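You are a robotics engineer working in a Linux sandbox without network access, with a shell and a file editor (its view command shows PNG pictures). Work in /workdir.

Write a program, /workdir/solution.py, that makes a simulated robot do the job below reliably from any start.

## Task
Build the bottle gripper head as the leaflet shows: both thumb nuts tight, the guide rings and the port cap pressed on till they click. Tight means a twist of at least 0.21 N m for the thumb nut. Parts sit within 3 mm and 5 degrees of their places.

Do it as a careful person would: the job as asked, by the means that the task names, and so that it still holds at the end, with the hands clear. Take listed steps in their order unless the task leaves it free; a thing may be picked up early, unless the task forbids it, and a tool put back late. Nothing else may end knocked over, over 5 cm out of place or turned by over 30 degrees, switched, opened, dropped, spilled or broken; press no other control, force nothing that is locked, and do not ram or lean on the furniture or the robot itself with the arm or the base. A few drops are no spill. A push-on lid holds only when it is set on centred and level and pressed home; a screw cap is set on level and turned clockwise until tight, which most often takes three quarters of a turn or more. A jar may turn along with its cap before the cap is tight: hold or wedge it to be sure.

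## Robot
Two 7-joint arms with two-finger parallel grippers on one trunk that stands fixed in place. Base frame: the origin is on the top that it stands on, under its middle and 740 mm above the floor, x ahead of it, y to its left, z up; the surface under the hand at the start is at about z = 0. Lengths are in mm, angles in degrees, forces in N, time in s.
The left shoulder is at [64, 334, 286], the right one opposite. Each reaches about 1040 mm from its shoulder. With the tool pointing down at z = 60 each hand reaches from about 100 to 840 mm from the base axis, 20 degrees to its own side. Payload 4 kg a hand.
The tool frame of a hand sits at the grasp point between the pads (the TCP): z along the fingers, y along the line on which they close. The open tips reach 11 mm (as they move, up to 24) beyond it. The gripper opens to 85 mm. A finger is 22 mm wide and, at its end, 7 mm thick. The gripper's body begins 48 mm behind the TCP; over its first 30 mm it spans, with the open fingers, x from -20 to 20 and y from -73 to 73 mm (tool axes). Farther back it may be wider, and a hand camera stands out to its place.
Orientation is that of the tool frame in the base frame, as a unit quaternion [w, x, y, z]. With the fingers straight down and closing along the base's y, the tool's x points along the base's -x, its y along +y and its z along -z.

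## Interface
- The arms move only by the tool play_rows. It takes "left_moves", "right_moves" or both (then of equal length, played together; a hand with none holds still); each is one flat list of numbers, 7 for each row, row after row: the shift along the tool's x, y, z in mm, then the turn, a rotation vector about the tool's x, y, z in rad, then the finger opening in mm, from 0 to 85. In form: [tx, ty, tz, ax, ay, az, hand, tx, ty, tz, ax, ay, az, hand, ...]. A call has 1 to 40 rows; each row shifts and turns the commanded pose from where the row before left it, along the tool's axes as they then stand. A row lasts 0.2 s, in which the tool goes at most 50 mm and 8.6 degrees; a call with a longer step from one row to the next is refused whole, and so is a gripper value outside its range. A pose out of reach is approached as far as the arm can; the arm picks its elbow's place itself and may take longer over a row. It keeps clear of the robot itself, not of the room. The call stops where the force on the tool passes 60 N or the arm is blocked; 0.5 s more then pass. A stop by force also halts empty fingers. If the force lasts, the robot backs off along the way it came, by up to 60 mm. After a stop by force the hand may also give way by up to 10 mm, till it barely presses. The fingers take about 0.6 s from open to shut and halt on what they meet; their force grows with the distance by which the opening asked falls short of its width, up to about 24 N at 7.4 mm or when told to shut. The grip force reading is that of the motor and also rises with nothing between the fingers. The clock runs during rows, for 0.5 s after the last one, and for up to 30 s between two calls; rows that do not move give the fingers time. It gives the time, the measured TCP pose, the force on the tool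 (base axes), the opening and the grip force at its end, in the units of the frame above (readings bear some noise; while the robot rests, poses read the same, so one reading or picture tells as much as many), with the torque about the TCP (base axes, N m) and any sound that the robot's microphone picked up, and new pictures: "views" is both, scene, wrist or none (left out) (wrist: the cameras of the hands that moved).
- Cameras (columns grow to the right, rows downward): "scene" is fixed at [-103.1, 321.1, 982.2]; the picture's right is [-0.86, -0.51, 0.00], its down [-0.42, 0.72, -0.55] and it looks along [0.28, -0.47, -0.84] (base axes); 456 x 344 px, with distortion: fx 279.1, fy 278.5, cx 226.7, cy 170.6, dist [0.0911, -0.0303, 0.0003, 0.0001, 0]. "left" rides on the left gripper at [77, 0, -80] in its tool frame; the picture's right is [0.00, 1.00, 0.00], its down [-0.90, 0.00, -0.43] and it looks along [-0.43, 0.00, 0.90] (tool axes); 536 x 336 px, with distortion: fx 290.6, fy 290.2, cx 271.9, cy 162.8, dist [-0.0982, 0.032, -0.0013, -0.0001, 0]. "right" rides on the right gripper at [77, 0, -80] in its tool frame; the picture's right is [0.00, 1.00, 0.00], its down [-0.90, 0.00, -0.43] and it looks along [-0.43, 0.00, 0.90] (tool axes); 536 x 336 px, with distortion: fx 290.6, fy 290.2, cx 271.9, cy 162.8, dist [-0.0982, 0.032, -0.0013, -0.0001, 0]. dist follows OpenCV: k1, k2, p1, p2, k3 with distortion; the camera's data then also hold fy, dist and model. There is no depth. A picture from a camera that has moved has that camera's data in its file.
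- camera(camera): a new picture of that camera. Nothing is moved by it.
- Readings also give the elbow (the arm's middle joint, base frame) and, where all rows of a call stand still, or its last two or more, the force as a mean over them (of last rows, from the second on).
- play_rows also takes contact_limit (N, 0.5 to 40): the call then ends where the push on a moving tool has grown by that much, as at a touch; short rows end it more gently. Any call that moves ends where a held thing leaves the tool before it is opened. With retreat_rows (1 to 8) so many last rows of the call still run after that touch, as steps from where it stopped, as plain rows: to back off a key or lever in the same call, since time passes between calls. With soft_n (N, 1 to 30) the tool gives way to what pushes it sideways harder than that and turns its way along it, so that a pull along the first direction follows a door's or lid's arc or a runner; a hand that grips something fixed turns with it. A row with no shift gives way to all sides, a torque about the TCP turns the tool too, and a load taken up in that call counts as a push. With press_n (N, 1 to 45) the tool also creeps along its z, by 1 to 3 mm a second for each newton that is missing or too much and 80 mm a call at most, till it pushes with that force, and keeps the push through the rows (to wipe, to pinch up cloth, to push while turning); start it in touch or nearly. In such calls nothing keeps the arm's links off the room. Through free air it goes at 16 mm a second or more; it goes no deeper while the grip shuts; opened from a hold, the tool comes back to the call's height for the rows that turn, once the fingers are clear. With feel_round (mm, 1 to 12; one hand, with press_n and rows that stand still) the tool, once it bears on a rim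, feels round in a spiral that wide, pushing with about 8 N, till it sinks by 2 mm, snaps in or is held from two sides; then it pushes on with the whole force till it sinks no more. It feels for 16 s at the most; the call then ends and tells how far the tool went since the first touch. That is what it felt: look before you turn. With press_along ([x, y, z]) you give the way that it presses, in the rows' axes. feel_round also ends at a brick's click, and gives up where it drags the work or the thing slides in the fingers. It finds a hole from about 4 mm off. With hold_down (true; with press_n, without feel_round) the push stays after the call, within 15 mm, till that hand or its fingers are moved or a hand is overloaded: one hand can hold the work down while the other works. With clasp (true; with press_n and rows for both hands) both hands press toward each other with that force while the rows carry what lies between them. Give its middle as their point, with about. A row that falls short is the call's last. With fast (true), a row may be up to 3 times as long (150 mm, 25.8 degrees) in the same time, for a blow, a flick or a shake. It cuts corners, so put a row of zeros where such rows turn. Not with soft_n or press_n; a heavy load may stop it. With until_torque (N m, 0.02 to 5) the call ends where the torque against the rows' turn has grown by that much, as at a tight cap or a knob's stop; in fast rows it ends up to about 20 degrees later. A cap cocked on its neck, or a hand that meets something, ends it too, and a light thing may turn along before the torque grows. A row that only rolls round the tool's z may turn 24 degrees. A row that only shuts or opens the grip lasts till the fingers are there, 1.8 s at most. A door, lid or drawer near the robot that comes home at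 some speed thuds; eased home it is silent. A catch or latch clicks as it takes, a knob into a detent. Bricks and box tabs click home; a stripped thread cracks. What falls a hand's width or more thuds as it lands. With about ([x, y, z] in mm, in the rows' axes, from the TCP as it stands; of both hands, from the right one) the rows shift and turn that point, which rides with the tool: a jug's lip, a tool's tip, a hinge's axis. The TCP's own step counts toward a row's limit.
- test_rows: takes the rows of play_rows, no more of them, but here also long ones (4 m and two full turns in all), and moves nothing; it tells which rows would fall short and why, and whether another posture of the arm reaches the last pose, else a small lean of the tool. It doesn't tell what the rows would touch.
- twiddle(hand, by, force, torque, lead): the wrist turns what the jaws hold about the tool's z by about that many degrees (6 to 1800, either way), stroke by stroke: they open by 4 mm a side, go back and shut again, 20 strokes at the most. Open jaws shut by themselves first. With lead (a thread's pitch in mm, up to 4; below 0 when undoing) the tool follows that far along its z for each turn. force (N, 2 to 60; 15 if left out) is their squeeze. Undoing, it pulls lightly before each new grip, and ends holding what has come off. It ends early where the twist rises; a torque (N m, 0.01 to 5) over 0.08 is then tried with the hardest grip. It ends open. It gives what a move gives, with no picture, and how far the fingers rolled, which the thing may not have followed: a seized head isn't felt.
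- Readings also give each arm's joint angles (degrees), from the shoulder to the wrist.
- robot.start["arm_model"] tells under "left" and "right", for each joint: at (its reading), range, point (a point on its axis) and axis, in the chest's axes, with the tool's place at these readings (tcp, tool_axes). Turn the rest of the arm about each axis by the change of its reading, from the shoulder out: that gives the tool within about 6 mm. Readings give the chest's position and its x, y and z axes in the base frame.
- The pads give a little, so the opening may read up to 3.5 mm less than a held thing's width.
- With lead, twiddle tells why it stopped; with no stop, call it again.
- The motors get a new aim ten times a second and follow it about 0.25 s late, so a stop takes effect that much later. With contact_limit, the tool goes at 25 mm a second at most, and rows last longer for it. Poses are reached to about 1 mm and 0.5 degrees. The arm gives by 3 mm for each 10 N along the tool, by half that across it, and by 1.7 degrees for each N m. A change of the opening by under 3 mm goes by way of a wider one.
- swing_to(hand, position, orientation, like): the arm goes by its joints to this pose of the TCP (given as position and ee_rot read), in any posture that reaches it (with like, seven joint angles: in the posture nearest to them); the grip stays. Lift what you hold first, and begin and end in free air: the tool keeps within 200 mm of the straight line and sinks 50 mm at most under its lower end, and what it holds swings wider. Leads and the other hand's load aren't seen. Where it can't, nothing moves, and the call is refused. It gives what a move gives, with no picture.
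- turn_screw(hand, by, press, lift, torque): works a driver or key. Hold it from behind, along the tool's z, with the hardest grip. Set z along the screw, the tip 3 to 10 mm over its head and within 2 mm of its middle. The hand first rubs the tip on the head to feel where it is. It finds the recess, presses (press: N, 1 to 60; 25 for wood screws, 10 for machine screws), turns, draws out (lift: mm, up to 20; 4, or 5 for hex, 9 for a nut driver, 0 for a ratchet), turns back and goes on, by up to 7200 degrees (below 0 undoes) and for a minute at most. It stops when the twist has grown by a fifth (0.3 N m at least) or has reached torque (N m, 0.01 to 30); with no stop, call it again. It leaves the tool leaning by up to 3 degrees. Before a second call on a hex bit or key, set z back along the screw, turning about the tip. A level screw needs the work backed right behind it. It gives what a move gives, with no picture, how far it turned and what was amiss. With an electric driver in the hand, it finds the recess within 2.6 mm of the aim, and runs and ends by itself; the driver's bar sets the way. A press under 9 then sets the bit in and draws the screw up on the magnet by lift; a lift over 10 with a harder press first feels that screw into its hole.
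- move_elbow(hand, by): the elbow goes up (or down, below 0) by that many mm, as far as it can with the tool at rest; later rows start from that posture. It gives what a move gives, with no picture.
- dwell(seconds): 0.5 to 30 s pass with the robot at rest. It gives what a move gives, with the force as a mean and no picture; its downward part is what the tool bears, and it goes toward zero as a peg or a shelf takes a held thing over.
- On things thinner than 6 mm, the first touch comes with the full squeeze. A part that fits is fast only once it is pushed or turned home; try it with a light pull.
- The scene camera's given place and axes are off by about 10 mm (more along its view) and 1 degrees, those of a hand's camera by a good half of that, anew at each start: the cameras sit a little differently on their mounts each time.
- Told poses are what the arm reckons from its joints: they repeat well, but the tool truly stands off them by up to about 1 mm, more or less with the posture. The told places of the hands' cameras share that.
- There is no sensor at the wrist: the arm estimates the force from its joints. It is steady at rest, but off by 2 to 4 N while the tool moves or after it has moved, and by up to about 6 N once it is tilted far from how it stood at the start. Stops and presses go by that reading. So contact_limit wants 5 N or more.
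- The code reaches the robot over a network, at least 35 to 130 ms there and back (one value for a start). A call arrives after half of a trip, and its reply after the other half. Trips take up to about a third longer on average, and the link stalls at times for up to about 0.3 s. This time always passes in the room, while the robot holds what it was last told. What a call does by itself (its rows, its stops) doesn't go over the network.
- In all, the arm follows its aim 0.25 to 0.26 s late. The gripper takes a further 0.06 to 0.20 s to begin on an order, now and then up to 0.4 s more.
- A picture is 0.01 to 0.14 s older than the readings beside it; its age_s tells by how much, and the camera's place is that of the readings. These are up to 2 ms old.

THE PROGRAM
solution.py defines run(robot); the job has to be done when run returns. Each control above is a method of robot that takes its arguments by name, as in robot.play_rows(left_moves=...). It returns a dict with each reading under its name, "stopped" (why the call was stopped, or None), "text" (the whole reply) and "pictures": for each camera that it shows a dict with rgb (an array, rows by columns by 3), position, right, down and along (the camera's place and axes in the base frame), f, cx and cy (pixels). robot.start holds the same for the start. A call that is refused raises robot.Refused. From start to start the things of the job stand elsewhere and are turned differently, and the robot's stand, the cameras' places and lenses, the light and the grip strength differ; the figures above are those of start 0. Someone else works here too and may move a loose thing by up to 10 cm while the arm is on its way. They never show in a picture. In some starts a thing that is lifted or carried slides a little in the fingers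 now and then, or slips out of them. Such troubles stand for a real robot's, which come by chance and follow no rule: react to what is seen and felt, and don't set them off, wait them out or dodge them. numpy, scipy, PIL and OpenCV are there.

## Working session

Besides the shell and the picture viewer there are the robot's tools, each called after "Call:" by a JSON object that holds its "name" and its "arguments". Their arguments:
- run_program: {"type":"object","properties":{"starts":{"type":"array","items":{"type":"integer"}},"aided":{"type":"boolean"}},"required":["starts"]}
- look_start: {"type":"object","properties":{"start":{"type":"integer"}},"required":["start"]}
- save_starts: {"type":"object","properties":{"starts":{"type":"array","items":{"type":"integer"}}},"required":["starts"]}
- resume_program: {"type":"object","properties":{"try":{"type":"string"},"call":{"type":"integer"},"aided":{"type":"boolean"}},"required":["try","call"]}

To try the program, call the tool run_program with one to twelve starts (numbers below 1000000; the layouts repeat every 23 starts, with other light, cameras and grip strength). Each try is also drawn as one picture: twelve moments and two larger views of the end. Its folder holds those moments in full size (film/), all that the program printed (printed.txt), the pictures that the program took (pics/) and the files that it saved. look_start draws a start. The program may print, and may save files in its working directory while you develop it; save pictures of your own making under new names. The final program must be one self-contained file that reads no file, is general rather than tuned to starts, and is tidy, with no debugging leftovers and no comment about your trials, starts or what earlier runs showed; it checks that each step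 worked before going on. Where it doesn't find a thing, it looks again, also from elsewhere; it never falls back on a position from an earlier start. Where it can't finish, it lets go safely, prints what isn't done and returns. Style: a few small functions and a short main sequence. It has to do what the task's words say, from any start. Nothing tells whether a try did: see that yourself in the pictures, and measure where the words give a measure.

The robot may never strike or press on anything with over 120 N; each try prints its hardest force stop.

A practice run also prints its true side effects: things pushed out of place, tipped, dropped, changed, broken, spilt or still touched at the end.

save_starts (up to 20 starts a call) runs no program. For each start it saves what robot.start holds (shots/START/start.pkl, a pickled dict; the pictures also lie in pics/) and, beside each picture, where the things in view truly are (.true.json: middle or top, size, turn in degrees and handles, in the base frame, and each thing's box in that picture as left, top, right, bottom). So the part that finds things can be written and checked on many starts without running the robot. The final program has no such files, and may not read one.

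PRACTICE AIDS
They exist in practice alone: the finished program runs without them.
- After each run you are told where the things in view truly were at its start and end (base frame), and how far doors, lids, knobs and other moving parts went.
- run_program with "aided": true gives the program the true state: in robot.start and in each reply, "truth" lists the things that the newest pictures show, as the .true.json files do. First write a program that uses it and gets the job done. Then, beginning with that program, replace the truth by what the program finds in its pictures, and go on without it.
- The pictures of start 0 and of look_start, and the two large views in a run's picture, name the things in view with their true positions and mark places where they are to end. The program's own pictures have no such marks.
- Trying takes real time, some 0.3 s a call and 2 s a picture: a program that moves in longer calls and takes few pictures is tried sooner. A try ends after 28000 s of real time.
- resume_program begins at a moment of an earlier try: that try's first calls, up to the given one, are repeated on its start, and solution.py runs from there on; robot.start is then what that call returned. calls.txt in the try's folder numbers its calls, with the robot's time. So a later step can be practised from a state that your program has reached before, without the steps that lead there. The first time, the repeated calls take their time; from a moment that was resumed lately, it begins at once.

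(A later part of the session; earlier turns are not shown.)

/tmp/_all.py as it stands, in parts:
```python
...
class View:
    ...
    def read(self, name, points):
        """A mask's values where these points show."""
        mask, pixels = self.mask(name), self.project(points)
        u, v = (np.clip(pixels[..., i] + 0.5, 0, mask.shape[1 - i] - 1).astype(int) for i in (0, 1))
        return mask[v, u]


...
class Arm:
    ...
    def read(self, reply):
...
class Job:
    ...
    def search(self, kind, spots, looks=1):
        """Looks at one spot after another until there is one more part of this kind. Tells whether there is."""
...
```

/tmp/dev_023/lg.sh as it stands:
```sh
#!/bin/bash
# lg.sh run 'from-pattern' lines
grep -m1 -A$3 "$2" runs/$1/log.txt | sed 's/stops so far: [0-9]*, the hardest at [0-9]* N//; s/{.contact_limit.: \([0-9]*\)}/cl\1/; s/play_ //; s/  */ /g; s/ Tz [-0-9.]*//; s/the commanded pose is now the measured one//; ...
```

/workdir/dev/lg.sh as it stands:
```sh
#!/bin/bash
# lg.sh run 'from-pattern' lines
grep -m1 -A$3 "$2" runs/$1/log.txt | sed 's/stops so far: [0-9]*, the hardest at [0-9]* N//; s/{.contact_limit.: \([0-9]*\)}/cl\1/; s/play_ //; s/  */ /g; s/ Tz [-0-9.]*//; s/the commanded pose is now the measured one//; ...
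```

View /workdir/view/a.png

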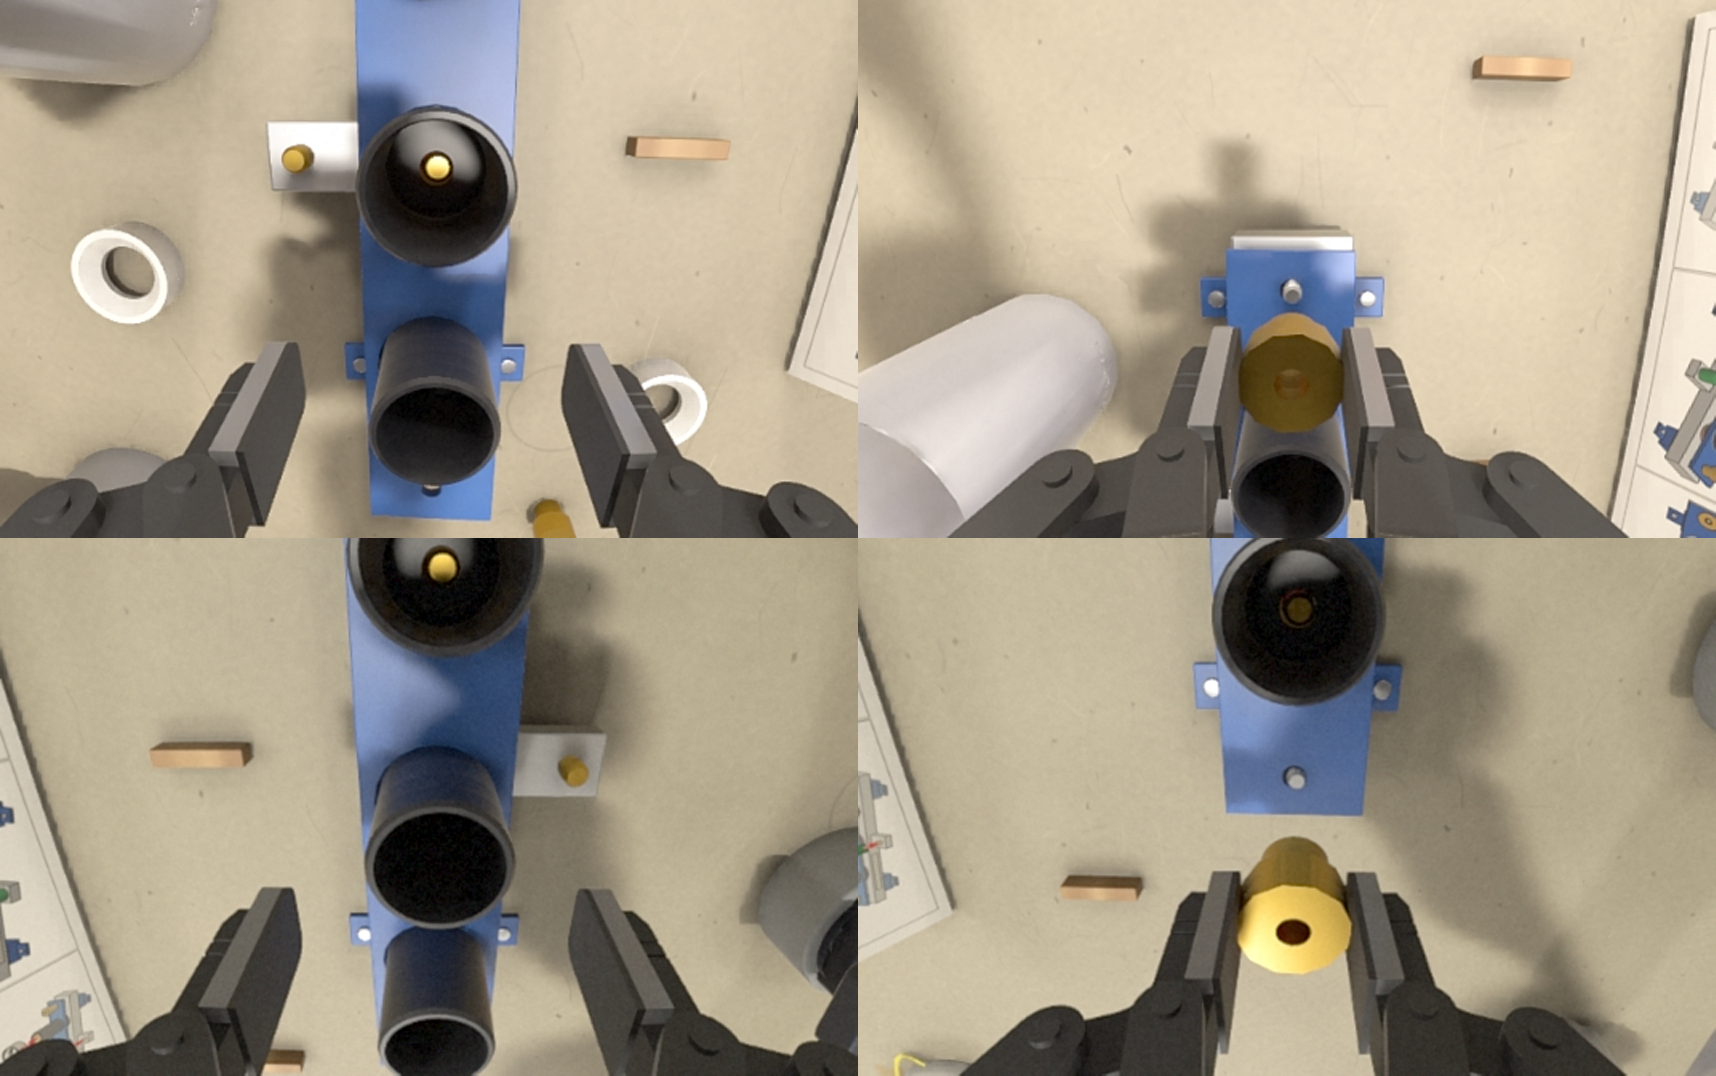

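```bash
cd /workdir && for k in 6 8 9 11 15; do echo "== $k"; grep -B7 "TROUBLE in .* slipped" runs/029_start$k/log.txt | grep -v "TROUBLE in mount" | sed 's/stops so far: [0-9]*, the hardest at [0-9]* N//; s/{.contact_limit.: \([0-9]*\)}/cl\1/; s/play_ //; s/  */ /g; s/ Tz [-0-9.]*//; s/the commanded pose is now the measured one//; s/ \[0\. 0\. 0\.\]//g' | cut -c1-260; done
```

```text
== 6
 250.3 #124 r 12 [221. 92.6 135.3] [-159.9 7.1 0.1] w 54.9 F [-1.7 -1. 1.4] j3 -35 f0 
 250.3 picture v032 #125 pick
 250.3 fit in confirm <gripper bell [222.1 93.1 0. ]> moved [ 0.4 -0.7 0. ] share 0.54
 252.5 #126 r 1 cl10 [222.2 91.6 100.9] [-159.9 7. 0. ] w 54.9 F [-0.3 0.5 0. ] j3 -34 f0 
 254.5 #127 r 1 cl8 [221.6 92.7 65.2] [-159.8 7. 0.1] w 54.2 F [-1.5 -1.2 2.1] j3 -32 f0 
 256.0 #128 r 3 [222.1 92.4 65.4] [-160.1 7.3 -0.1] w 45.0 F [-1.4 -0.5 1.9] j3 -32 f42 
 257.3 #129 r 3 [221.2 92.6 136.1] [-160.1 6.8 -0. ] w 34.1 F [-0.3 -0.1 1.8] j3 -35 f0 
 257.3 TROUBLE in pick a gripper bell slipped out of the fingers
== 8
 298.8 fit in confirm <clamp plate [ 480. -360. 0.]> moved [ 1. -0.7 -0.1] [ 0.1 -0.1 -0.2] share 0.93
 300.9 #146 r 1 cl10 [ 481.1 -360.9 55.7] [179.9 0.1 0. ] w 68.0 F [-0.5 -0.1 0.2] j3 -45 f0 
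 302.9 #147 r 1 cl8 [ 480.7 -360.5 19.8] [179.9 -0.2 0.1] w 68.0 F [0.4 0.7 0.7] j3 -41 f0 
 304.2 #148 r 3 [ 480.7 -360.6 19.9] [179.9 -0.3 0.2] w 58.1 F [ 0.3 -0.1 1. ] j3 -41 f24 
 305.4 #149 r 3 [ 481.2 -361.3 91.7] [179.5 0.2 -0.1] w 58.1 F [-1.3 0.7 -2.3] j3 -48 f25 
 305.4 SET_DOWN (right, (<clamp plate [360. 120. 0.]>))
 309.7 #150 r 18 [344.5 98.8 122.5] [-179.8 -0. -0.1] w 0.0 F [ 0.4 -0.1 -2. ] j3 -45 f13 STOP heard: thud | stopped in row 18 (right hand): the held thing left the tool; 
 309.7 TROUBLE in set_down a clamp plate slipped out of the fingers
 309.7 TROUBLE in find a clamp plate slipped out of the fingers
--
 361.9 #170 r 1 cl10 [336.8 90.6 66. ] [179.8 -3.9 0.2] w 68.0 F [-1.3 -0.5 1.9] j3 -48 f0 
 363.9 #171 r 1 cl8 [336.6 90.1 29.3] [179.7 -4. -0.1] w 68.0 F [0. 0.1 1.2] j3 -46 f0 
 365.8 #172 r 3 [337.2 90. 30. ] [179.9 -3.8 -0.5] w 58.1 F [-0.3 0.5 1.8] j3 -46 f25 
 366.9 #173 r 3 [337. 89.8 100.3] [179.9 -3.6 -0.1] w 58.1 F [-0.7 0.2 -1.2] j3 -50 f25 
 366.9 SET_DOWN (right, (<clamp plate [ 560. -240. 0.] [135. 0. 0.]>))
 370.5 #174 r 15 [ 560.4 -239.8 102.6] [135. -0.3 0.2] w 58.1 F [-1.1 0.9 -0.5] j3 -44 f25 
 373.2 #175 r 2 cl10 [ 560.1 -239.7 56.1] [135. -0.1 -0. ] w 3.3 F [-1.4 -0.5 0.4] j3 -42 f2 STOP stopped in row 2 (right hand): the held thing left the tool; 
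 373.2 TROUBLE in set_down a clamp plate slipped out of the fingers
 373.2 TROUBLE in find a clamp plate slipped out of the fingers
== 9
 249.9 #134 l 12 [170.8 457.8 138.1] [-129.9 21.8 -0.5] w 54.4 F [ 0.5 -1.8 -0.5] j3 32 f0 
 249.9 picture v035 #135 pick
 249.9 fit in confirm <gripper bell [168.3 454.5 0. ]> moved [0.1 1.9 0. ] share 0.58
 252.2 #136 l 1 cl10 [170.4 458.5 101.7] [-130.1 22.4 0.1] w 54.0 F [ 0.9 -0.3 0.6] j3 30 f0 
 254.1 #137 l 1 cl8 [170.9 458.6 66.9] [-130.1 22. 0.1] w 54.0 F [-0.7 -0.8 0.7] j3 28 f0 
 255.7 #138 l 3 [171. 458.6 67.1] [-130.1 22. 0.1] w 44.8 F [-0.2 0.2 1. ] j3 28 f30 
 257.6 #139 l 3 [170.3 458.9 136.8] [-130. 21.9 0.2] w 0.0 F [ 0.1 -0.8 0.2] j3 33 f24 STOP stopped in row 3 (left hand): the held thing left the tool; 
 257.6 TROUBLE in pick a gripper bell slipped out of the fingers
--
 980.0 #482 r 37 [178.5 245.2 102.8] [-109.8 -13.9 -0. ] w 25.6 F [0.2 1.4 0.6] j3 -48 f0 
 980.0 picture v069 #483 pick
 980.0 fit in confirm <guide ring [199.9 245.3 0. ]> moved [ 1.3 -1.6 0. ] share 0.91
 982.5 #484 r 1 cl10 [181.1 244.4 69.4] [-110.4 -13.9 -0.1] w 25.6 F [-0.3 0.8 1. ] j3 -44 f0 
 984.5 #485 r 1 cl8 [181.6 244.4 33.7] [-109.8 -13.8 -0. ] w 25.6 F [-0.1 0.3 1.4] j3 -41 f0 
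 986.6 #486 r 3 [181.6 244.7 33.8] [-109.8 -14. 0.1] w 13.6 F [-0.4 1.4 1.7] j3 -41 f30 
 987.7 #487 r 3 [181.7 248. 74.9] [-109.8 -15. 0.2] w 0.0 F [-1. 1.3 4.8] j3 -44 f24 STOP stopped in row 3 (right hand): the held thing left the tool; 
 987.7 TROUBLE in pick a guide ring slipped out of the fingers
== 11
 306.8 fit in confirm <clamp plate [309.4 20. 10.2] [ 83.2 0.2 -19.5]> moved [-0.1 0.2 -0.3] [-0. -0.2 -0.2] share 0.87
 309.1 #151 r 1 cl10 [309.5 20.3 55.5] [-97.1 -0.2 -0. ] w 68.0 F [-0.8 0.8 0.2] j3 -62 f0 
 311.1 #152 r 1 cl8 [309.8 20.1 19.8] [-96.6 -0.2 -0. ] w 68.0 F [-0.4 0.4 -0.5] j3 -59 f0 
 312.7 #153 r 3 [309.7 20.4 19.9] [-96.6 -0.2 -0. ] w 56.4 F [ 0.3 0.7 -0.1] j3 -59 f21 
 313.9 #154 r 3 [309.3 19.4 91. ] [-97.1 0.1 -0.1] w 56.4 F [ 1.2 0.9 -2.6] j3 -66 f20 
 313.9 SET_DOWN (right, (<clamp plate [200. 240. 0.] [45. 0. 0.]>))
 316.8 #155 r 12 [195.6 221.2 163. ] [-134.9 0.1 0.5] w 0.0 F [ 0.1 -2.2 -4.8] j3 -54 f16 STOP heard: thud | stopped in row 12 (right hand): the held thing left the tool; 
 316.8 TROUBLE in set_down a clamp plate slipped out of the fingers
--
 951.5 fit in confirm <guide ring [ 145.4 -528.2 0. ]> moved [ 0.2 -0.3 0. ] share 0.84
 953.7 #443 r 1 cl10 [ 145.6 -529. 65. ] [110. 14.3 0. ] w 63.6 F [ 0.4 -1. -0.2] j3 -48 f0 
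 955.7 #444 r 1 cl8 [ 145.7 -528.8 29.6] [110.1 14. -0.3] w 63.6 F [-1.7 -0.4 -1.3] j3 -41 f0 
 957.3 #445 r 3 [ 145.6 -528.8 29.8] [110.1 13.9 -0.2] w 54.0 F [-1.2 -0.4 -2.2] j3 -41 f21 
 958.5 #446 r 3 [ 145.7 -528. 99.6] [110.2 13.8 0.3] w 54.0 F [ 0. 0.4 -1.6] j3 -54 f21 
 958.5 INSERT (right, [ 82.5 0. 115. ])
 962.4 #447 r 18 [ 271.5 -206.8 205.6] [-160. 14.1 0.1] w 0.0 F [ 0.1 -0.5 -1.1] j3 -77 f17 STOP heard: thud | stopped in row 17 (right hand): the held thing left the tool; 
 962.4 TROUBLE in insert a guide ring slipped out of the fingers
== 15
 349.7 fit in confirm <clamp plate [440. 160. 0.]> moved [ 2.7 0.6 -0.2] [ 0. -0.1 0.3] share 0.93
 352.0 #165 l 1 cl10 [443.1 160.7 56.5] [-179.7 -0.1 0. ] w 68.0 F [ 1.3 0.7 -0.2] j3 -18 f0 
 354.1 #166 l 1 cl8 [442.3 160.6 19.7] [-179.7 -0.1 0. ] w 68.0 F [0.2 0.5 0.7] j3 -15 f0 
 355.5 #167 l 3 [442.3 160.5 20.1] [-179.7 -0.2 0. ] w 58.0 F [-0.2 -0.7 1.5] j3 -15 f31 
 356.7 #168 l 3 [442.7 160.7 91.6] [-179.5 -0.1 0. ] w 58.0 F [ 0.7 0.9 -2.1] j3 -20 f32 
 356.7 INSERT (left, [ 0. 0. 59.5])
 360.6 #169 l 21 [315.1 -17.3 251.1] [108.1 -0.1 -0.1] w 0.0 F [-1.4 -0.1 2.6] j3 -46 f25 STOP stopped in row 15 (left hand): the held thing left the tool; 
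 360.6 TROUBLE in insert a clamp plate slipped out of the fingers
--
 414.3 #194 l 17 [ 355.7 -201.3 198.7] [89.8 -0.2 0.2] w 58.0 F [-0.4 1.4 -1.3] j3 -39 f32 
 414.3 picture v044 #195 insert
 414.3 fit in check_grip <clamp plate [ 355.6 -201.3 178.8] [90. 0.2 0.2]> moved [0.5 0.7 0.1] [ 0.1 -0.7 -0.2] share 0.75
 414.3 fit in measure_head <thing [ 265.4 -200.4 0. ] [-90.1 0. 0. ]> moved [-0.6 -0.7 0. ] share 0.68
 415.9 #196 l 3 [ 264.7 -198.5 172.6] [89.4 -0.1 -0.2] w 58.0 F [-0.2 1.3 0.3] j3 -40 f32 
 416.8 #197 l 1 [ 264.6 -200.5 147.5] [89.8 0.2 0.1] w 50.4 F [2.8 2.5 2.1] j3 -39 f2 
 417.6 #198 l 1 [ 269.6 -200.5 149.4] [90.2 -0.2 -0.7] w 0.0 F [ 0.1 -0.2 1.5] j3 -39 f26 STOP stopped in row 1 (left hand): the held thing left the tool; 
 417.6 TROUBLE in insert a clamp plate slipped out of the fingers
```

```bash
cd /workdir && dev/lg.sh 029_start15 "MOUNT (clamp" 90 200 | grep -v "picture"
```

```text
 312.2 MOUNT (clamp plate, [ 0. 0. 59.5])
 312.2 plan -> (<clamp plate [ 371.3 -116.5 11.5] [82.5 -2.3 -9.8]>, left, <clamp plate [ 0. 0. 15.5] [180. 0. 180.]>, <clamp plate [440. 160. 0.]>) cpu 6.8
 312.2 PICK (<clamp plate [ 371.3 -116.5 11.5] [82.5 -2.3 -9.8]>, left, <clamp plate [ 0. 0. 15.5] [180. 0. 180.]>)
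 320.7 #150 l 3 [ 264.7 -282. 186.3] [100.1 6.8 -0.1] w 68.4 F [-0.1 2.6 1. ] j3 -35 f0 
 323.6 #151 l 9 [ 371.9 -117.4 97.1] [82.1 2.3 -0. ] w 68.4 F [-1.4 0.6 1.4] j3 -42 f0 
 323.6 fit in confirm <clamp plate [ 371.3 -116.5 11.5] [82.5 -2.3 -9.8]> moved [ 1.1 -0.1 0.5] [-0. -0.3 -0.1] share 0.90
 327.5 #153 l 1 cl10 [ 371.2 -116.1 62.4] [82.8 2.7 -0.1] w 68.4 F [-0.5 0.6 0.1] j3 -40 f0 
 330.3 #154 l 1 cl8 [ 371.4 -116.4 28.1] [82.6 2.6 -0.2] w 68.4 F [2.3 0.4 1.6] j3 -38 f0 
 332.4 #155 l 3 [ 371.2 -116.5 28.4] [82.6 2.6 0. ] w 58.0 F [2.2 1.4 3.6] j3 -38 f32 
 333.7 #156 l 3 [ 371.2 -115.9 96.4] [82.2 2.6 0. ] w 58.0 F [ 0.8 -1.1 0.1] j3 -41 f32 
 333.7 SET_DOWN (left, (<clamp plate [440. 160. 0.]>))
 338.7 #157 l 21 [440.2 159.8 97.3] [180. 0.2 0.2] w 58.0 F [ 0. 0.3 -0.5] j3 -22 f32 
 341.8 #158 l 2 cl10 [440.2 160.1 36.5] [-179.7 0.1 -0. ] w 58.0 F [ 0. -0.6 -1.3] j3 -17 f32 
 343.7 #159 l 6 cl6 [440.7 160.3 21.3] [-179.5 0.1 -0. ] w 58.0 F [-1.6 1.8 -3. ] j3 -16 f32 STOP 
 345.1 #160 l 3 [440.7 160.4 21.3] [-179.5 0.1 -0. ] w 68.0 F [-1.2 1.7 -0.7] j3 -16 f0 
 346.4 #161 l 3 [440.3 160.3 91.8] [-179.5 -0. 0. ] w 68.0 F [-0.1 1.2 1.3] j3 -20 f0 
 346.4 plan -> (<clamp plate [440. 160. 0.]>, left, <clamp plate [ 0. 0. 21.] [180. 0. 180.]>, None) cpu 0.1
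 346.4 PICK (<clamp plate [440. 160. 0.]>, left, <clamp plate [ 0. 0. 21.] [180. 0. 180.]>)
 347.7 #162 l 3 [440.1 160.2 91. ] [-179.5 0.1 -0. ] w 68.0 F [0.2 2.1 1.1] j3 -20 f0 
 349.7 #163 l 7 [439.7 160. 90.5] [179.8 -0.1 -0. ] w 68.0 F [0.8 0.7 0.7] j3 -21 f0 
 349.7 fit in confirm <clamp plate [440. 160. 0.]> moved [ 2.7 0.6 -0.2] [ 0. -0.1 0.3] share 0.93
 352.0 #165 l 1 cl10 [443.1 160.7 56.5] [-179.7 -0.1 0. ] w 68.0 F [ 1.3 0.7 -0.2] j3 -18 f0 
 354.1 #166 l 1 cl8 [442.3 160.6 19.7] [-179.7 -0.1 0. ] w 68.0 F [0.2 0.5 0.7] j3 -15 f0 
 355.5 #167 l 3 [442.3 160.5 20.1] [-179.7 -0.2 0. ] w 58.0 F [-0.2 -0.7 1.5] j3 -15 f31 
 356.7 #168 l 3 [442.7 160.7 91.6] [-179.5 -0.1 0. ] w 58.0 F [ 0.7 0.9 -2.1] j3 -20 f32 
 356.7 INSERT (left, [ 0. 0. 59.5])
 360.6 #169 l 21 [315.1 -17.3 251.1] [108.1 -0.1 -0.1] w 0.0 F [-1.4 -0.1 2.6] j3 -46 f25 STOP stopped in row 15 (left hand): the held thing left the tool; 
 360.6 TROUBLE in insert a clamp plate slipped out of the fingers
 360.6 SEARCH (clamp plate, ([315.2 -17.6 231.4], [315.2 -17.6 231.4]))
 362.4 #170 l 3 [317.2 -15.4 250.7] [108.4 -0. -0.2] w 85.1 F [-0.3 2.3 2. ] j3 -45 f0 
 364.1 #171 l 5 [347.5 -44.9 230.6] [139.8 5.3 -0.1] w 85.1 F [-0.6 1. 0.3] j3 -34 f0 
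 366.8 #173 l 9 [328.7 60. 220.9] [ 80.1 -25.5 -0.5] w 85.1 F [0.9 0.9 2.2] j3 -74 f0 
 366.8 search -> True cpu 2.9
 366.8 plan -> (<clamp plate [359.6 1.5 7.8] [109.6 -0.1 -15.1]>, left, <clamp plate [ 0. 0. 13.2] [180. 0. 180.]>, <clamp plate [440. 200. 0.] [135. 0. 0.]>) cpu 6.4
 366.8 PICK (<clamp plate [359.6 1.5 7.8] [109.6 -0.1 -15.1]>, left, <clamp plate [ 0. 0. 13.2] [180. 0. 180.]>)
 377.8 #175 l 3 [328.9 59.8 220.9] [ 80.2 -25.4 -0.2] w 68.4 F [0.2 1.2 2.8] j3 -74 f0 
 380.0 #176 l 8 [359.3 1.5 90. ] [109.3 0.3 -0.1] w 68.4 F [-0.7 1.1 0.6] j3 -33 f0 
 380.0 fit in confirm <clamp plate [359.6 1.5 7.8] [109.6 -0.1 -15.1]> moved [0.2 0.2 0.1] [ 0. -0. -0.] share 0.93
 383.0 #178 l 1 cl10 [359.2 1.8 56.3] [109.8 0.1 0.4] w 68.4 F [ 1. -0.4 1. ] j3 -31 f0 
 385.1 #179 l 1 cl8 [358.9 1.4 18.9] [109.8 -0.1 -0.2] w 68.4 F [0.9 0.4 1.5] j3 -28 f0 
 387.2 #180 l 3 [358.7 0.7 20.5] [109.5 -0.2 -0.1] w 57.2 F [-2.6 0. 5.3] j3 -28 f32 
 388.4 #181 l 3 [360. 3. 89.7] [109.6 0. -0.3] w 57.2 F [ 0. -0.3 -2. ] j3 -33 f31 
 388.4 SET_DOWN (left, (<clamp plate [440. 200. 0.] [135. 0. 0.]>))
 391.3 #182 l 11 [440.6 199.2 95.1] [135. 0. -0.4] w 57.2 F [ 0.4 0.4 -1.1] j3 -28 f32 
 394.4 #183 l 2 cl10 [439.7 198.9 31.9] [135. -0.4 -0.2] w 57.2 F [ 1.4 1.1 -1.3] j3 -22 f32 
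 396.1 #184 l 6 cl6 [440.5 199.3 20.4] [135. -0.4 -0.2] w 57.2 F [ 2.5 1.7 -0.1] j3 -21 f32 STOP 
 397.6 #185 l 3 [440.6 199.3 20.5] [135. -0.4 -0.2] w 67.3 F [2. 2.7 2.1] j3 -21 f0 
 399.0 #186 l 3 [441.2 199.5 90.7] [135. -0.5 -0.2] w 67.3 F [-0.4 0.1 1.5] j3 -28 f0 
 399.0 plan -> (<clamp plate [440. 200. 0.] [135. 0. 0.]>, left, <clamp plate [ 0. 0. 21.] [180. 0. 180.]>, None) cpu 0.1
 399.0 PICK (<clamp plate [440. 200. 0.] [135. 0. 0.]>, left, <clamp plate [ 0. 0. 21.] [180. 0. 180.]>)
 400.8 #187 l 3 [440.8 199.4 90.2] [135. -0.4 -0.2] w 68.4 F [-0.2 -0.1 1.4] j3 -28 f0 
 402.9 #188 l 7 [440.2 200.1 90.8] [135. 0.1 0. ] w 68.4 F [-0.4 -0.7 1. ] j3 -27 f0 
 402.9 fit in confirm <clamp plate [440. 200. 0.] [135. 0. 0.]> moved [-1.7 -1.3 -0.2] [-0.1 0. 0.1] share 0.98
 405.2 #190 l 1 cl10 [441.8 199.5 56.4] [135. 0.1 0. ] w 68.4 F [0.1 2.2 2.8] j3 -25 f0 
 407.3 #191 l 1 cl8 [442. 199.5 20. ] [135. -0. 0.1] w 68.4 F [0.3 0.6 1.2] j3 -21 f0 
 408.9 #192 l 3 [442.1 199.6 20.1] [135. -0.1 -0. ] w 58.0 F [1.2 1.3 3.2] j3 -21 f32 
 410.1 #193 l 3 [441.6 200. 90.9] [135.5 -0.1 -0.1] w 58.0 F [1. 0. 0.] j3 -27 f32 
 410.1 INSERT (left, [ 0. 0. 59.5])
 414.3 #194 l 17 [ 355.7 -201.3 198.7] [89.8 -0.2 0.2] w 58.0 F [-0.4 1.4 -1.3] j3 -39 f32 
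 414.3 fit in check_grip <clamp plate [ 355.6 -201.3 178.8] [90. 0.2 0.2]> moved [0.5 0.7 0.1] [ 0.1 -0.7 -0.2] share 0.75
 414.3 fit in measure_head <thing [ 265.4 -200.4 0. ] [-90.1 0. 0. ]> moved [-0.6 -0.7 0. ] share 0.68
 415.9 #196 l 3 [ 264.7 -198.5 172.6] [89.4 -0.1 -0.2] w 58.0 F [-0.2 1.3 0.3] j3 -40 f32 
 416.8 #197 l 1 [ 264.6 -200.5 147.5] [89.8 0.2 0.1] w 50.4 F [2.8 2.5 2.1] j3 -39 f2 
 417.6 #198 l 1 [ 269.6 -200.5 149.4] [90.2 -0.2 -0.7] w 0.0 F [ 0.1 -0.2 1.5] j3 -39 f26 STOP stopped in row 1 (left hand): the held thing left the tool; 
 417.6 TROUBLE in insert a clamp plate slipped out of the fingers
 417.6 SEARCH (clamp plate, ([ 269.9 -200.5 129.5], [ 269.9 -200.5 129.5]))
 419.4 #199 l 3 [ 269.8 -200. 149.6] [90.2 -0.3 -0.5] w 85.1 F [-0.1 -0.3 0.9] j3 -39 f0 
 422.3 #200 l 11 [ 252.4 -194.5 234.4] [160.2 -9.9 -0.1] w 85.1 F [ 0.3 0.8 -0.5] j3 -22 f0 
 428.1 #202 l 24 [ 230.6 -185.9 229.8] [-20.2 5. -0. ] w 85.1 F [-1. 0.4 2. ] j3 -65 f0 
 436.0 #204 l 18 [ 290.6 -237.1 230.7] [120.1 5.1 0. ] w 85.1 F [-0.5 -0.5 1.3] j3 -35 f0 
 439.6 #206 l 13 [ 287.7 -194. 234.3] [ 19.9 -10. -0.1] w 85.1 F [-1.1 0.3 0.4] j3 -60 f0 
 439.6 search -> False cpu 6.3
 439.6 FIND (clamp plate)
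 439.6 SEARCH (clamp plate, ([315.2 -17.6 231.4], [ 269.9 -200.5 129.5]))
 447.8 #208 l 24 [297.3 -24.6 233.7] [-159.9 -9.9 0.1] w 85.1 F [-1.7 -2.4 -0.1] j3 -14 f0 
 451.9 #210 l 11 [ 259.6 -183.8 232.8] [119.6 -9.7 -0.4] w 85.1 F [2.5 1.7 0. ] j3 -36 f0 
 451.9 search -> False cpu 2.5
 451.9 SEARCH (clamp plate, ([ 150 -250 0], [ 400 -250 0], [150 0 0], [400 0 0], [ 150 -500 0], [ 400 -500 0], [-100 -250 0], [ 650 -250 0]))
```

View /workdir/runs/029_start15/film.png

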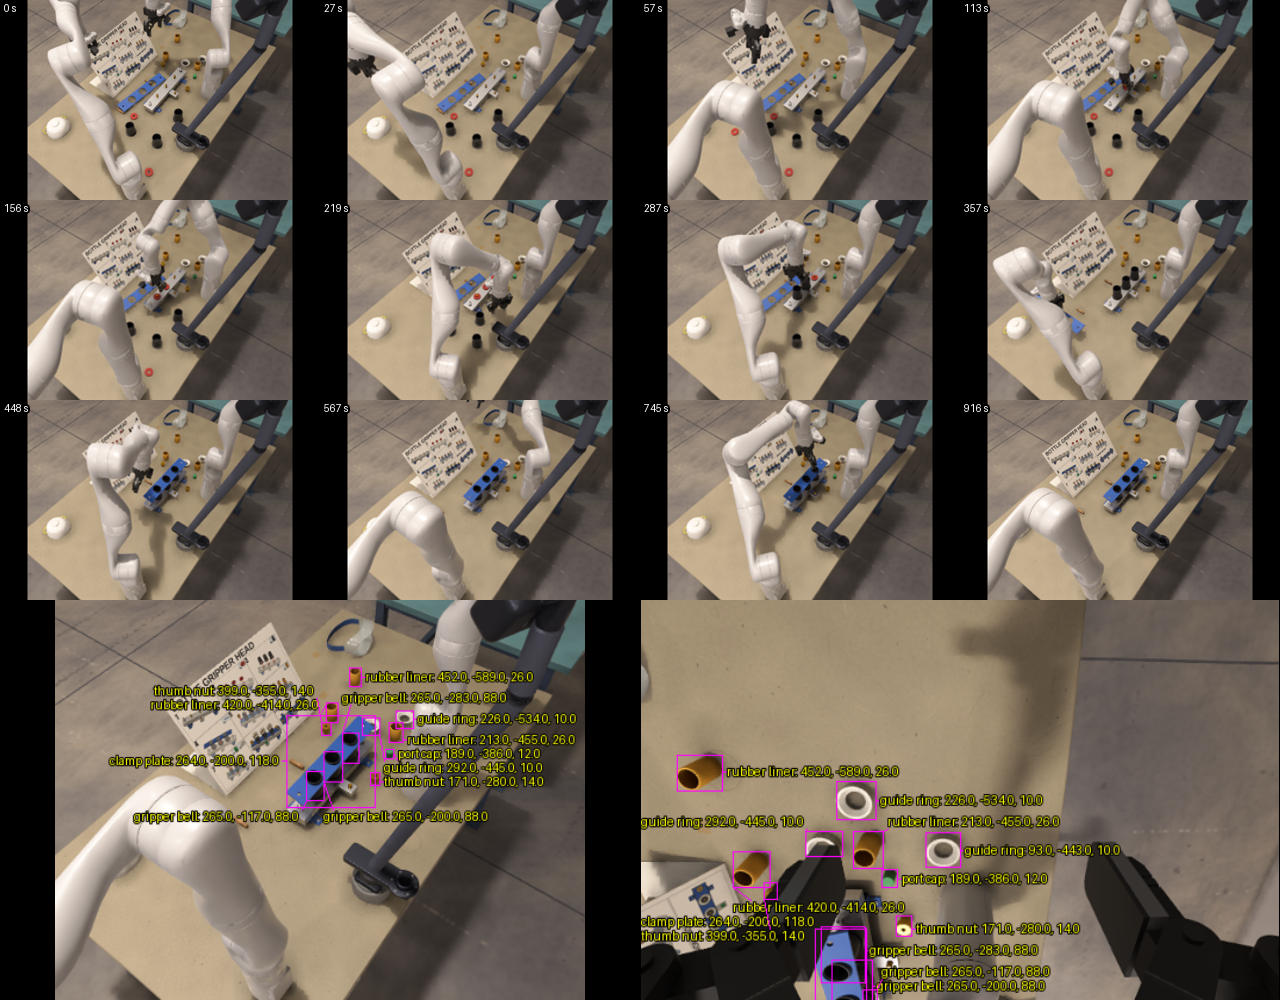

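```bash
cd /workdir && cat > /tmp/a.py <<'EOF'
import re,glob,numpy as np
for f in sorted(glob.glob('runs/02[139]_start*/log.txt')):
    L=open(f).read().split('\n'); out=[]
    for l in L:
        m=re.search(r'fit in check_grip <(\w+ \w+) .*moved \[(.*?)\] \[(.*?)\] share ([\d.]+)',l)
        if m:
            d=np.array(m[2].split(),float); r=np.array(m[3].split(),float)
            if np.abs(d).max()>2.5 or np.abs(r).max()>3 or float(m[4])<0.45: out.append(f'{l.split()[0]}:{m[1].split()[0]}{d}{r}{m[4]}')
        if 'TROUBLE in' in l and 'slipped' in l and ('in pick' in l or 'in insert' in l or 'in set_down' in l): out.append('SLIP@'+l.split()[0]+':'+l.split()[5])
    print(f.split('/')[1],' '.join(out))
EOF
python3 /tmp/a.py
```

```text
021_start0 
021_start11 SLIP@206.8:gripper
021_start13 
021_start16 
021_start2 
021_start22 
021_start4 
021_start7 
021_start8 
021_start9 
023_start0 
023_start11 SLIP@353.3:clamp SLIP@373.9:clamp
023_start16 
023_start2 254.8:gripper[-1.4 -3.  -1.1][ 0.4  0.2 -0. ]0.70
023_start22 
023_start4 
023_start5 
023_start7 
023_start8 SLIP@722.6:thumb
023_start9 
029_start11 SLIP@316.8:clamp SLIP@962.4:guide
029_start12 
029_start14 
029_start15 183.4:buffer[-0.1 -1.2 -3.2][-1.1  0.1 -0. ]0.98 SLIP@360.6:clamp SLIP@417.6:clamp
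029_start16 
029_start17 
029_start18 
029_start5 
029_start6 SLIP@257.3:gripper
029_start7 1074.0:port[-0.1  0.7 -0.2][ 0.1 -0.4 -0. ]0.44
029_start8 SLIP@309.7:clamp SLIP@373.2:clamp
029_start9 SLIP@257.6:gripper SLIP@987.7:guide
```

```bash
cd /workdir && cat > /tmp/a.py <<'EOF'
import re,glob,numpy as np
for f in sorted(glob.glob('runs/029_start*/log.txt')):
    L=open(f).read().split('\n'); out=[]; side=''
    for l in L:
        m=re.search(r'INSERT \((\w)',l)
        if m: side=m[1]
        m=re.search(r'fit in check_grip <(\w+ \w+) .*moved \[(.*?)\] \[(.*?)\] share ([\d.]+)',l)
        if m:
            d=np.array(m[2].split(),float); r=np.array(m[3].split(),float)
            out.append(f'{side}{m[1][:3]}{d[2]:.1f}/{np.hypot(*d[:2]):.0f}/{np.hypot(*r[:2]):.0f}')
    print(f.split('/')[1][9:],' '.join(out[:17]))
EOF
python3 /tmp/a.py
```

```text
11 rbuf0.8/1/1 rbuf1.3/1/1 lbuf1.3/2/1 lgri0.9/1/2 lgri0.8/1/0 rgri-0.2/2/1 rcla-0.4/1/1 rthu0.8/1/1 lthu-0.0/1/1 lrub1.7/1/1 rrub0.9/1/1 rrub0.8/1/0 rgui1.1/1/0 lgui1.4/0/0 rgui0.6/1/0 lpor1.9/1/1
12 rbuf0.9/0/0 rbuf1.1/0/0 rbuf0.5/0/0 lgri-1.4/1/0 rgri-0.5/2/1 lgri-1.2/2/1 lcla-2.0/1/1 lthu0.0/1/1 rthu-0.1/0/1 rthu0.1/1/1 rthu-0.3/0/1 rthu0.4/0/1 rthu-0.2/0/1 rthu0.2/0/1 rthu-0.1/0/1 lthu-0.9/0/1 lthu-0.6/1/1
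14 rbuf1.2/1/0 rbuf0.6/1/0 rbuf0.6/0/0 rgri-1.3/2/1 rgri-0.2/1/1 rgri-0.5/1/2 lcla-0.8/0/0 rthu-0.1/1/2 rthu0.4/1/0 rrub0.9/1/1 lrub1.0/1/1 lrub0.8/0/1 rgui0.7/1/0 rgui1.0/1/0 rgui0.6/1/0 rpor-0.4/1/1
15 rbuf-1.7/1/1 rbuf1.3/1/0 lbuf-3.2/1/1 lgri0.2/1/1 lgri-0.8/1/1 lgri-0.7/0/0 lcla0.1/1/1
16 lbuf1.5/1/1 lbuf1.0/0/1 rbuf0.8/1/1 rgri-0.8/1/1 rgri-0.3/2/1 rgri1.5/1/0 lcla-0.3/1/0 rthu0.2/0/1 rthu0.8/2/1 rrub1.2/1/1 rrub0.9/1/1 rrub0.5/1/1 rgui1.3/1/0 rgui1.0/1/0 rgui0.4/1/0 lpor-0.3/1/0
17 rbuf0.9/2/0 lbuf-0.1/0/0 lbuf0.0/1/0 rgri-1.1/0/1 rgri0.6/1/1 lgri0.1/2/0 lcla0.6/0/0 lthu-0.8/1/1 lthu-0.0/0/1 lrub0.5/1/1 lrub0.3/0/1 lrub1.9/2/2 lrub0.1/0/1 lgui-0.2/0/0 lgui-0.6/0/0 rgui0.4/1/0 rpor-0.5/0/0
18 rbuf0.6/1/0 lbuf0.9/1/0 rbuf0.6/1/0 lgri-1.0/1/0 lgri1.9/2/2 lgri-1.1/1/1 lcla-0.2/1/0 rthu-0.2/1/1 rthu0.5/1/1 rrub0.5/1/1 rrub1.1/1/1 rrub2.4/0/0 rgui1.0/1/0 rgui0.8/1/0 lgui1.3/0/0 rpor-0.1/1/1
5 lbuf1.1/1/0 lbuf1.3/1/1 lbuf1.0/1/0 lgri-0.1/2/0 lgri0.7/1/0 lgri0.6/1/0 rcla0.7/0/1 rthu-0.2/1/1 lthu0.9/1/1 lthu0.4/1/1 lthu0.4/1/1 lthu0.4/1/1 lthu0.5/1/2 lthu0.5/1/1 lthu0.4/1/1 lthu1.0/1/1 lthu0.7/1/1
6 lbuf0.9/1/0 lbuf1.0/1/1 rbuf0.9/1/0 rgri-0.7/3/1 rgri-0.5/2/1 rgri1.4/1/1 lcla-2.0/1/1 rthu0.1/1/2 rthu0.0/0/1 rrub0.7/0/1 rrub0.7/0/1 rrub2.1/1/1 rgui1.0/0/0 rgui1.2/1/0 rgui0.4/1/0 lpor-0.0/2/1
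7 rbuf0.5/0/1 rbuf1.2/0/1 rbuf1.3/0/1 rgri-0.5/1/1 lgri1.0/0/1 lgri1.3/0/1 lcla-0.4/1/1 lthu0.3/0/1 lthu0.8/1/2 lrub0.6/0/0 rrub1.3/1/0 rrub0.2/1/0 rgui1.4/1/1 rgui1.7/1/1 rgui0.4/1/0 lpor-0.2/1/0
8 rbuf0.9/1/0 rbuf0.8/1/1 rbuf-0.1/1/2 rgri-0.5/2/1 lgri-0.0/0/0
9 rbuf1.0/1/1 lbuf0.5/1/0 lbuf0.9/1/0 lgri-0.1/1/1 lgri0.1/0/0 lgri0.0/1/0 lcla0.5/1/0 rthu-0.8/2/1 rthu-0.3/2/1 rrub0.7/1/1 rrub0.7/1/1 rrub0.4/1/1 lgui0.9/1/0 lgui1.0/1/0 rgui-0.1/1/2 rgui0.9/3/0 rgui0.3/2/0
```

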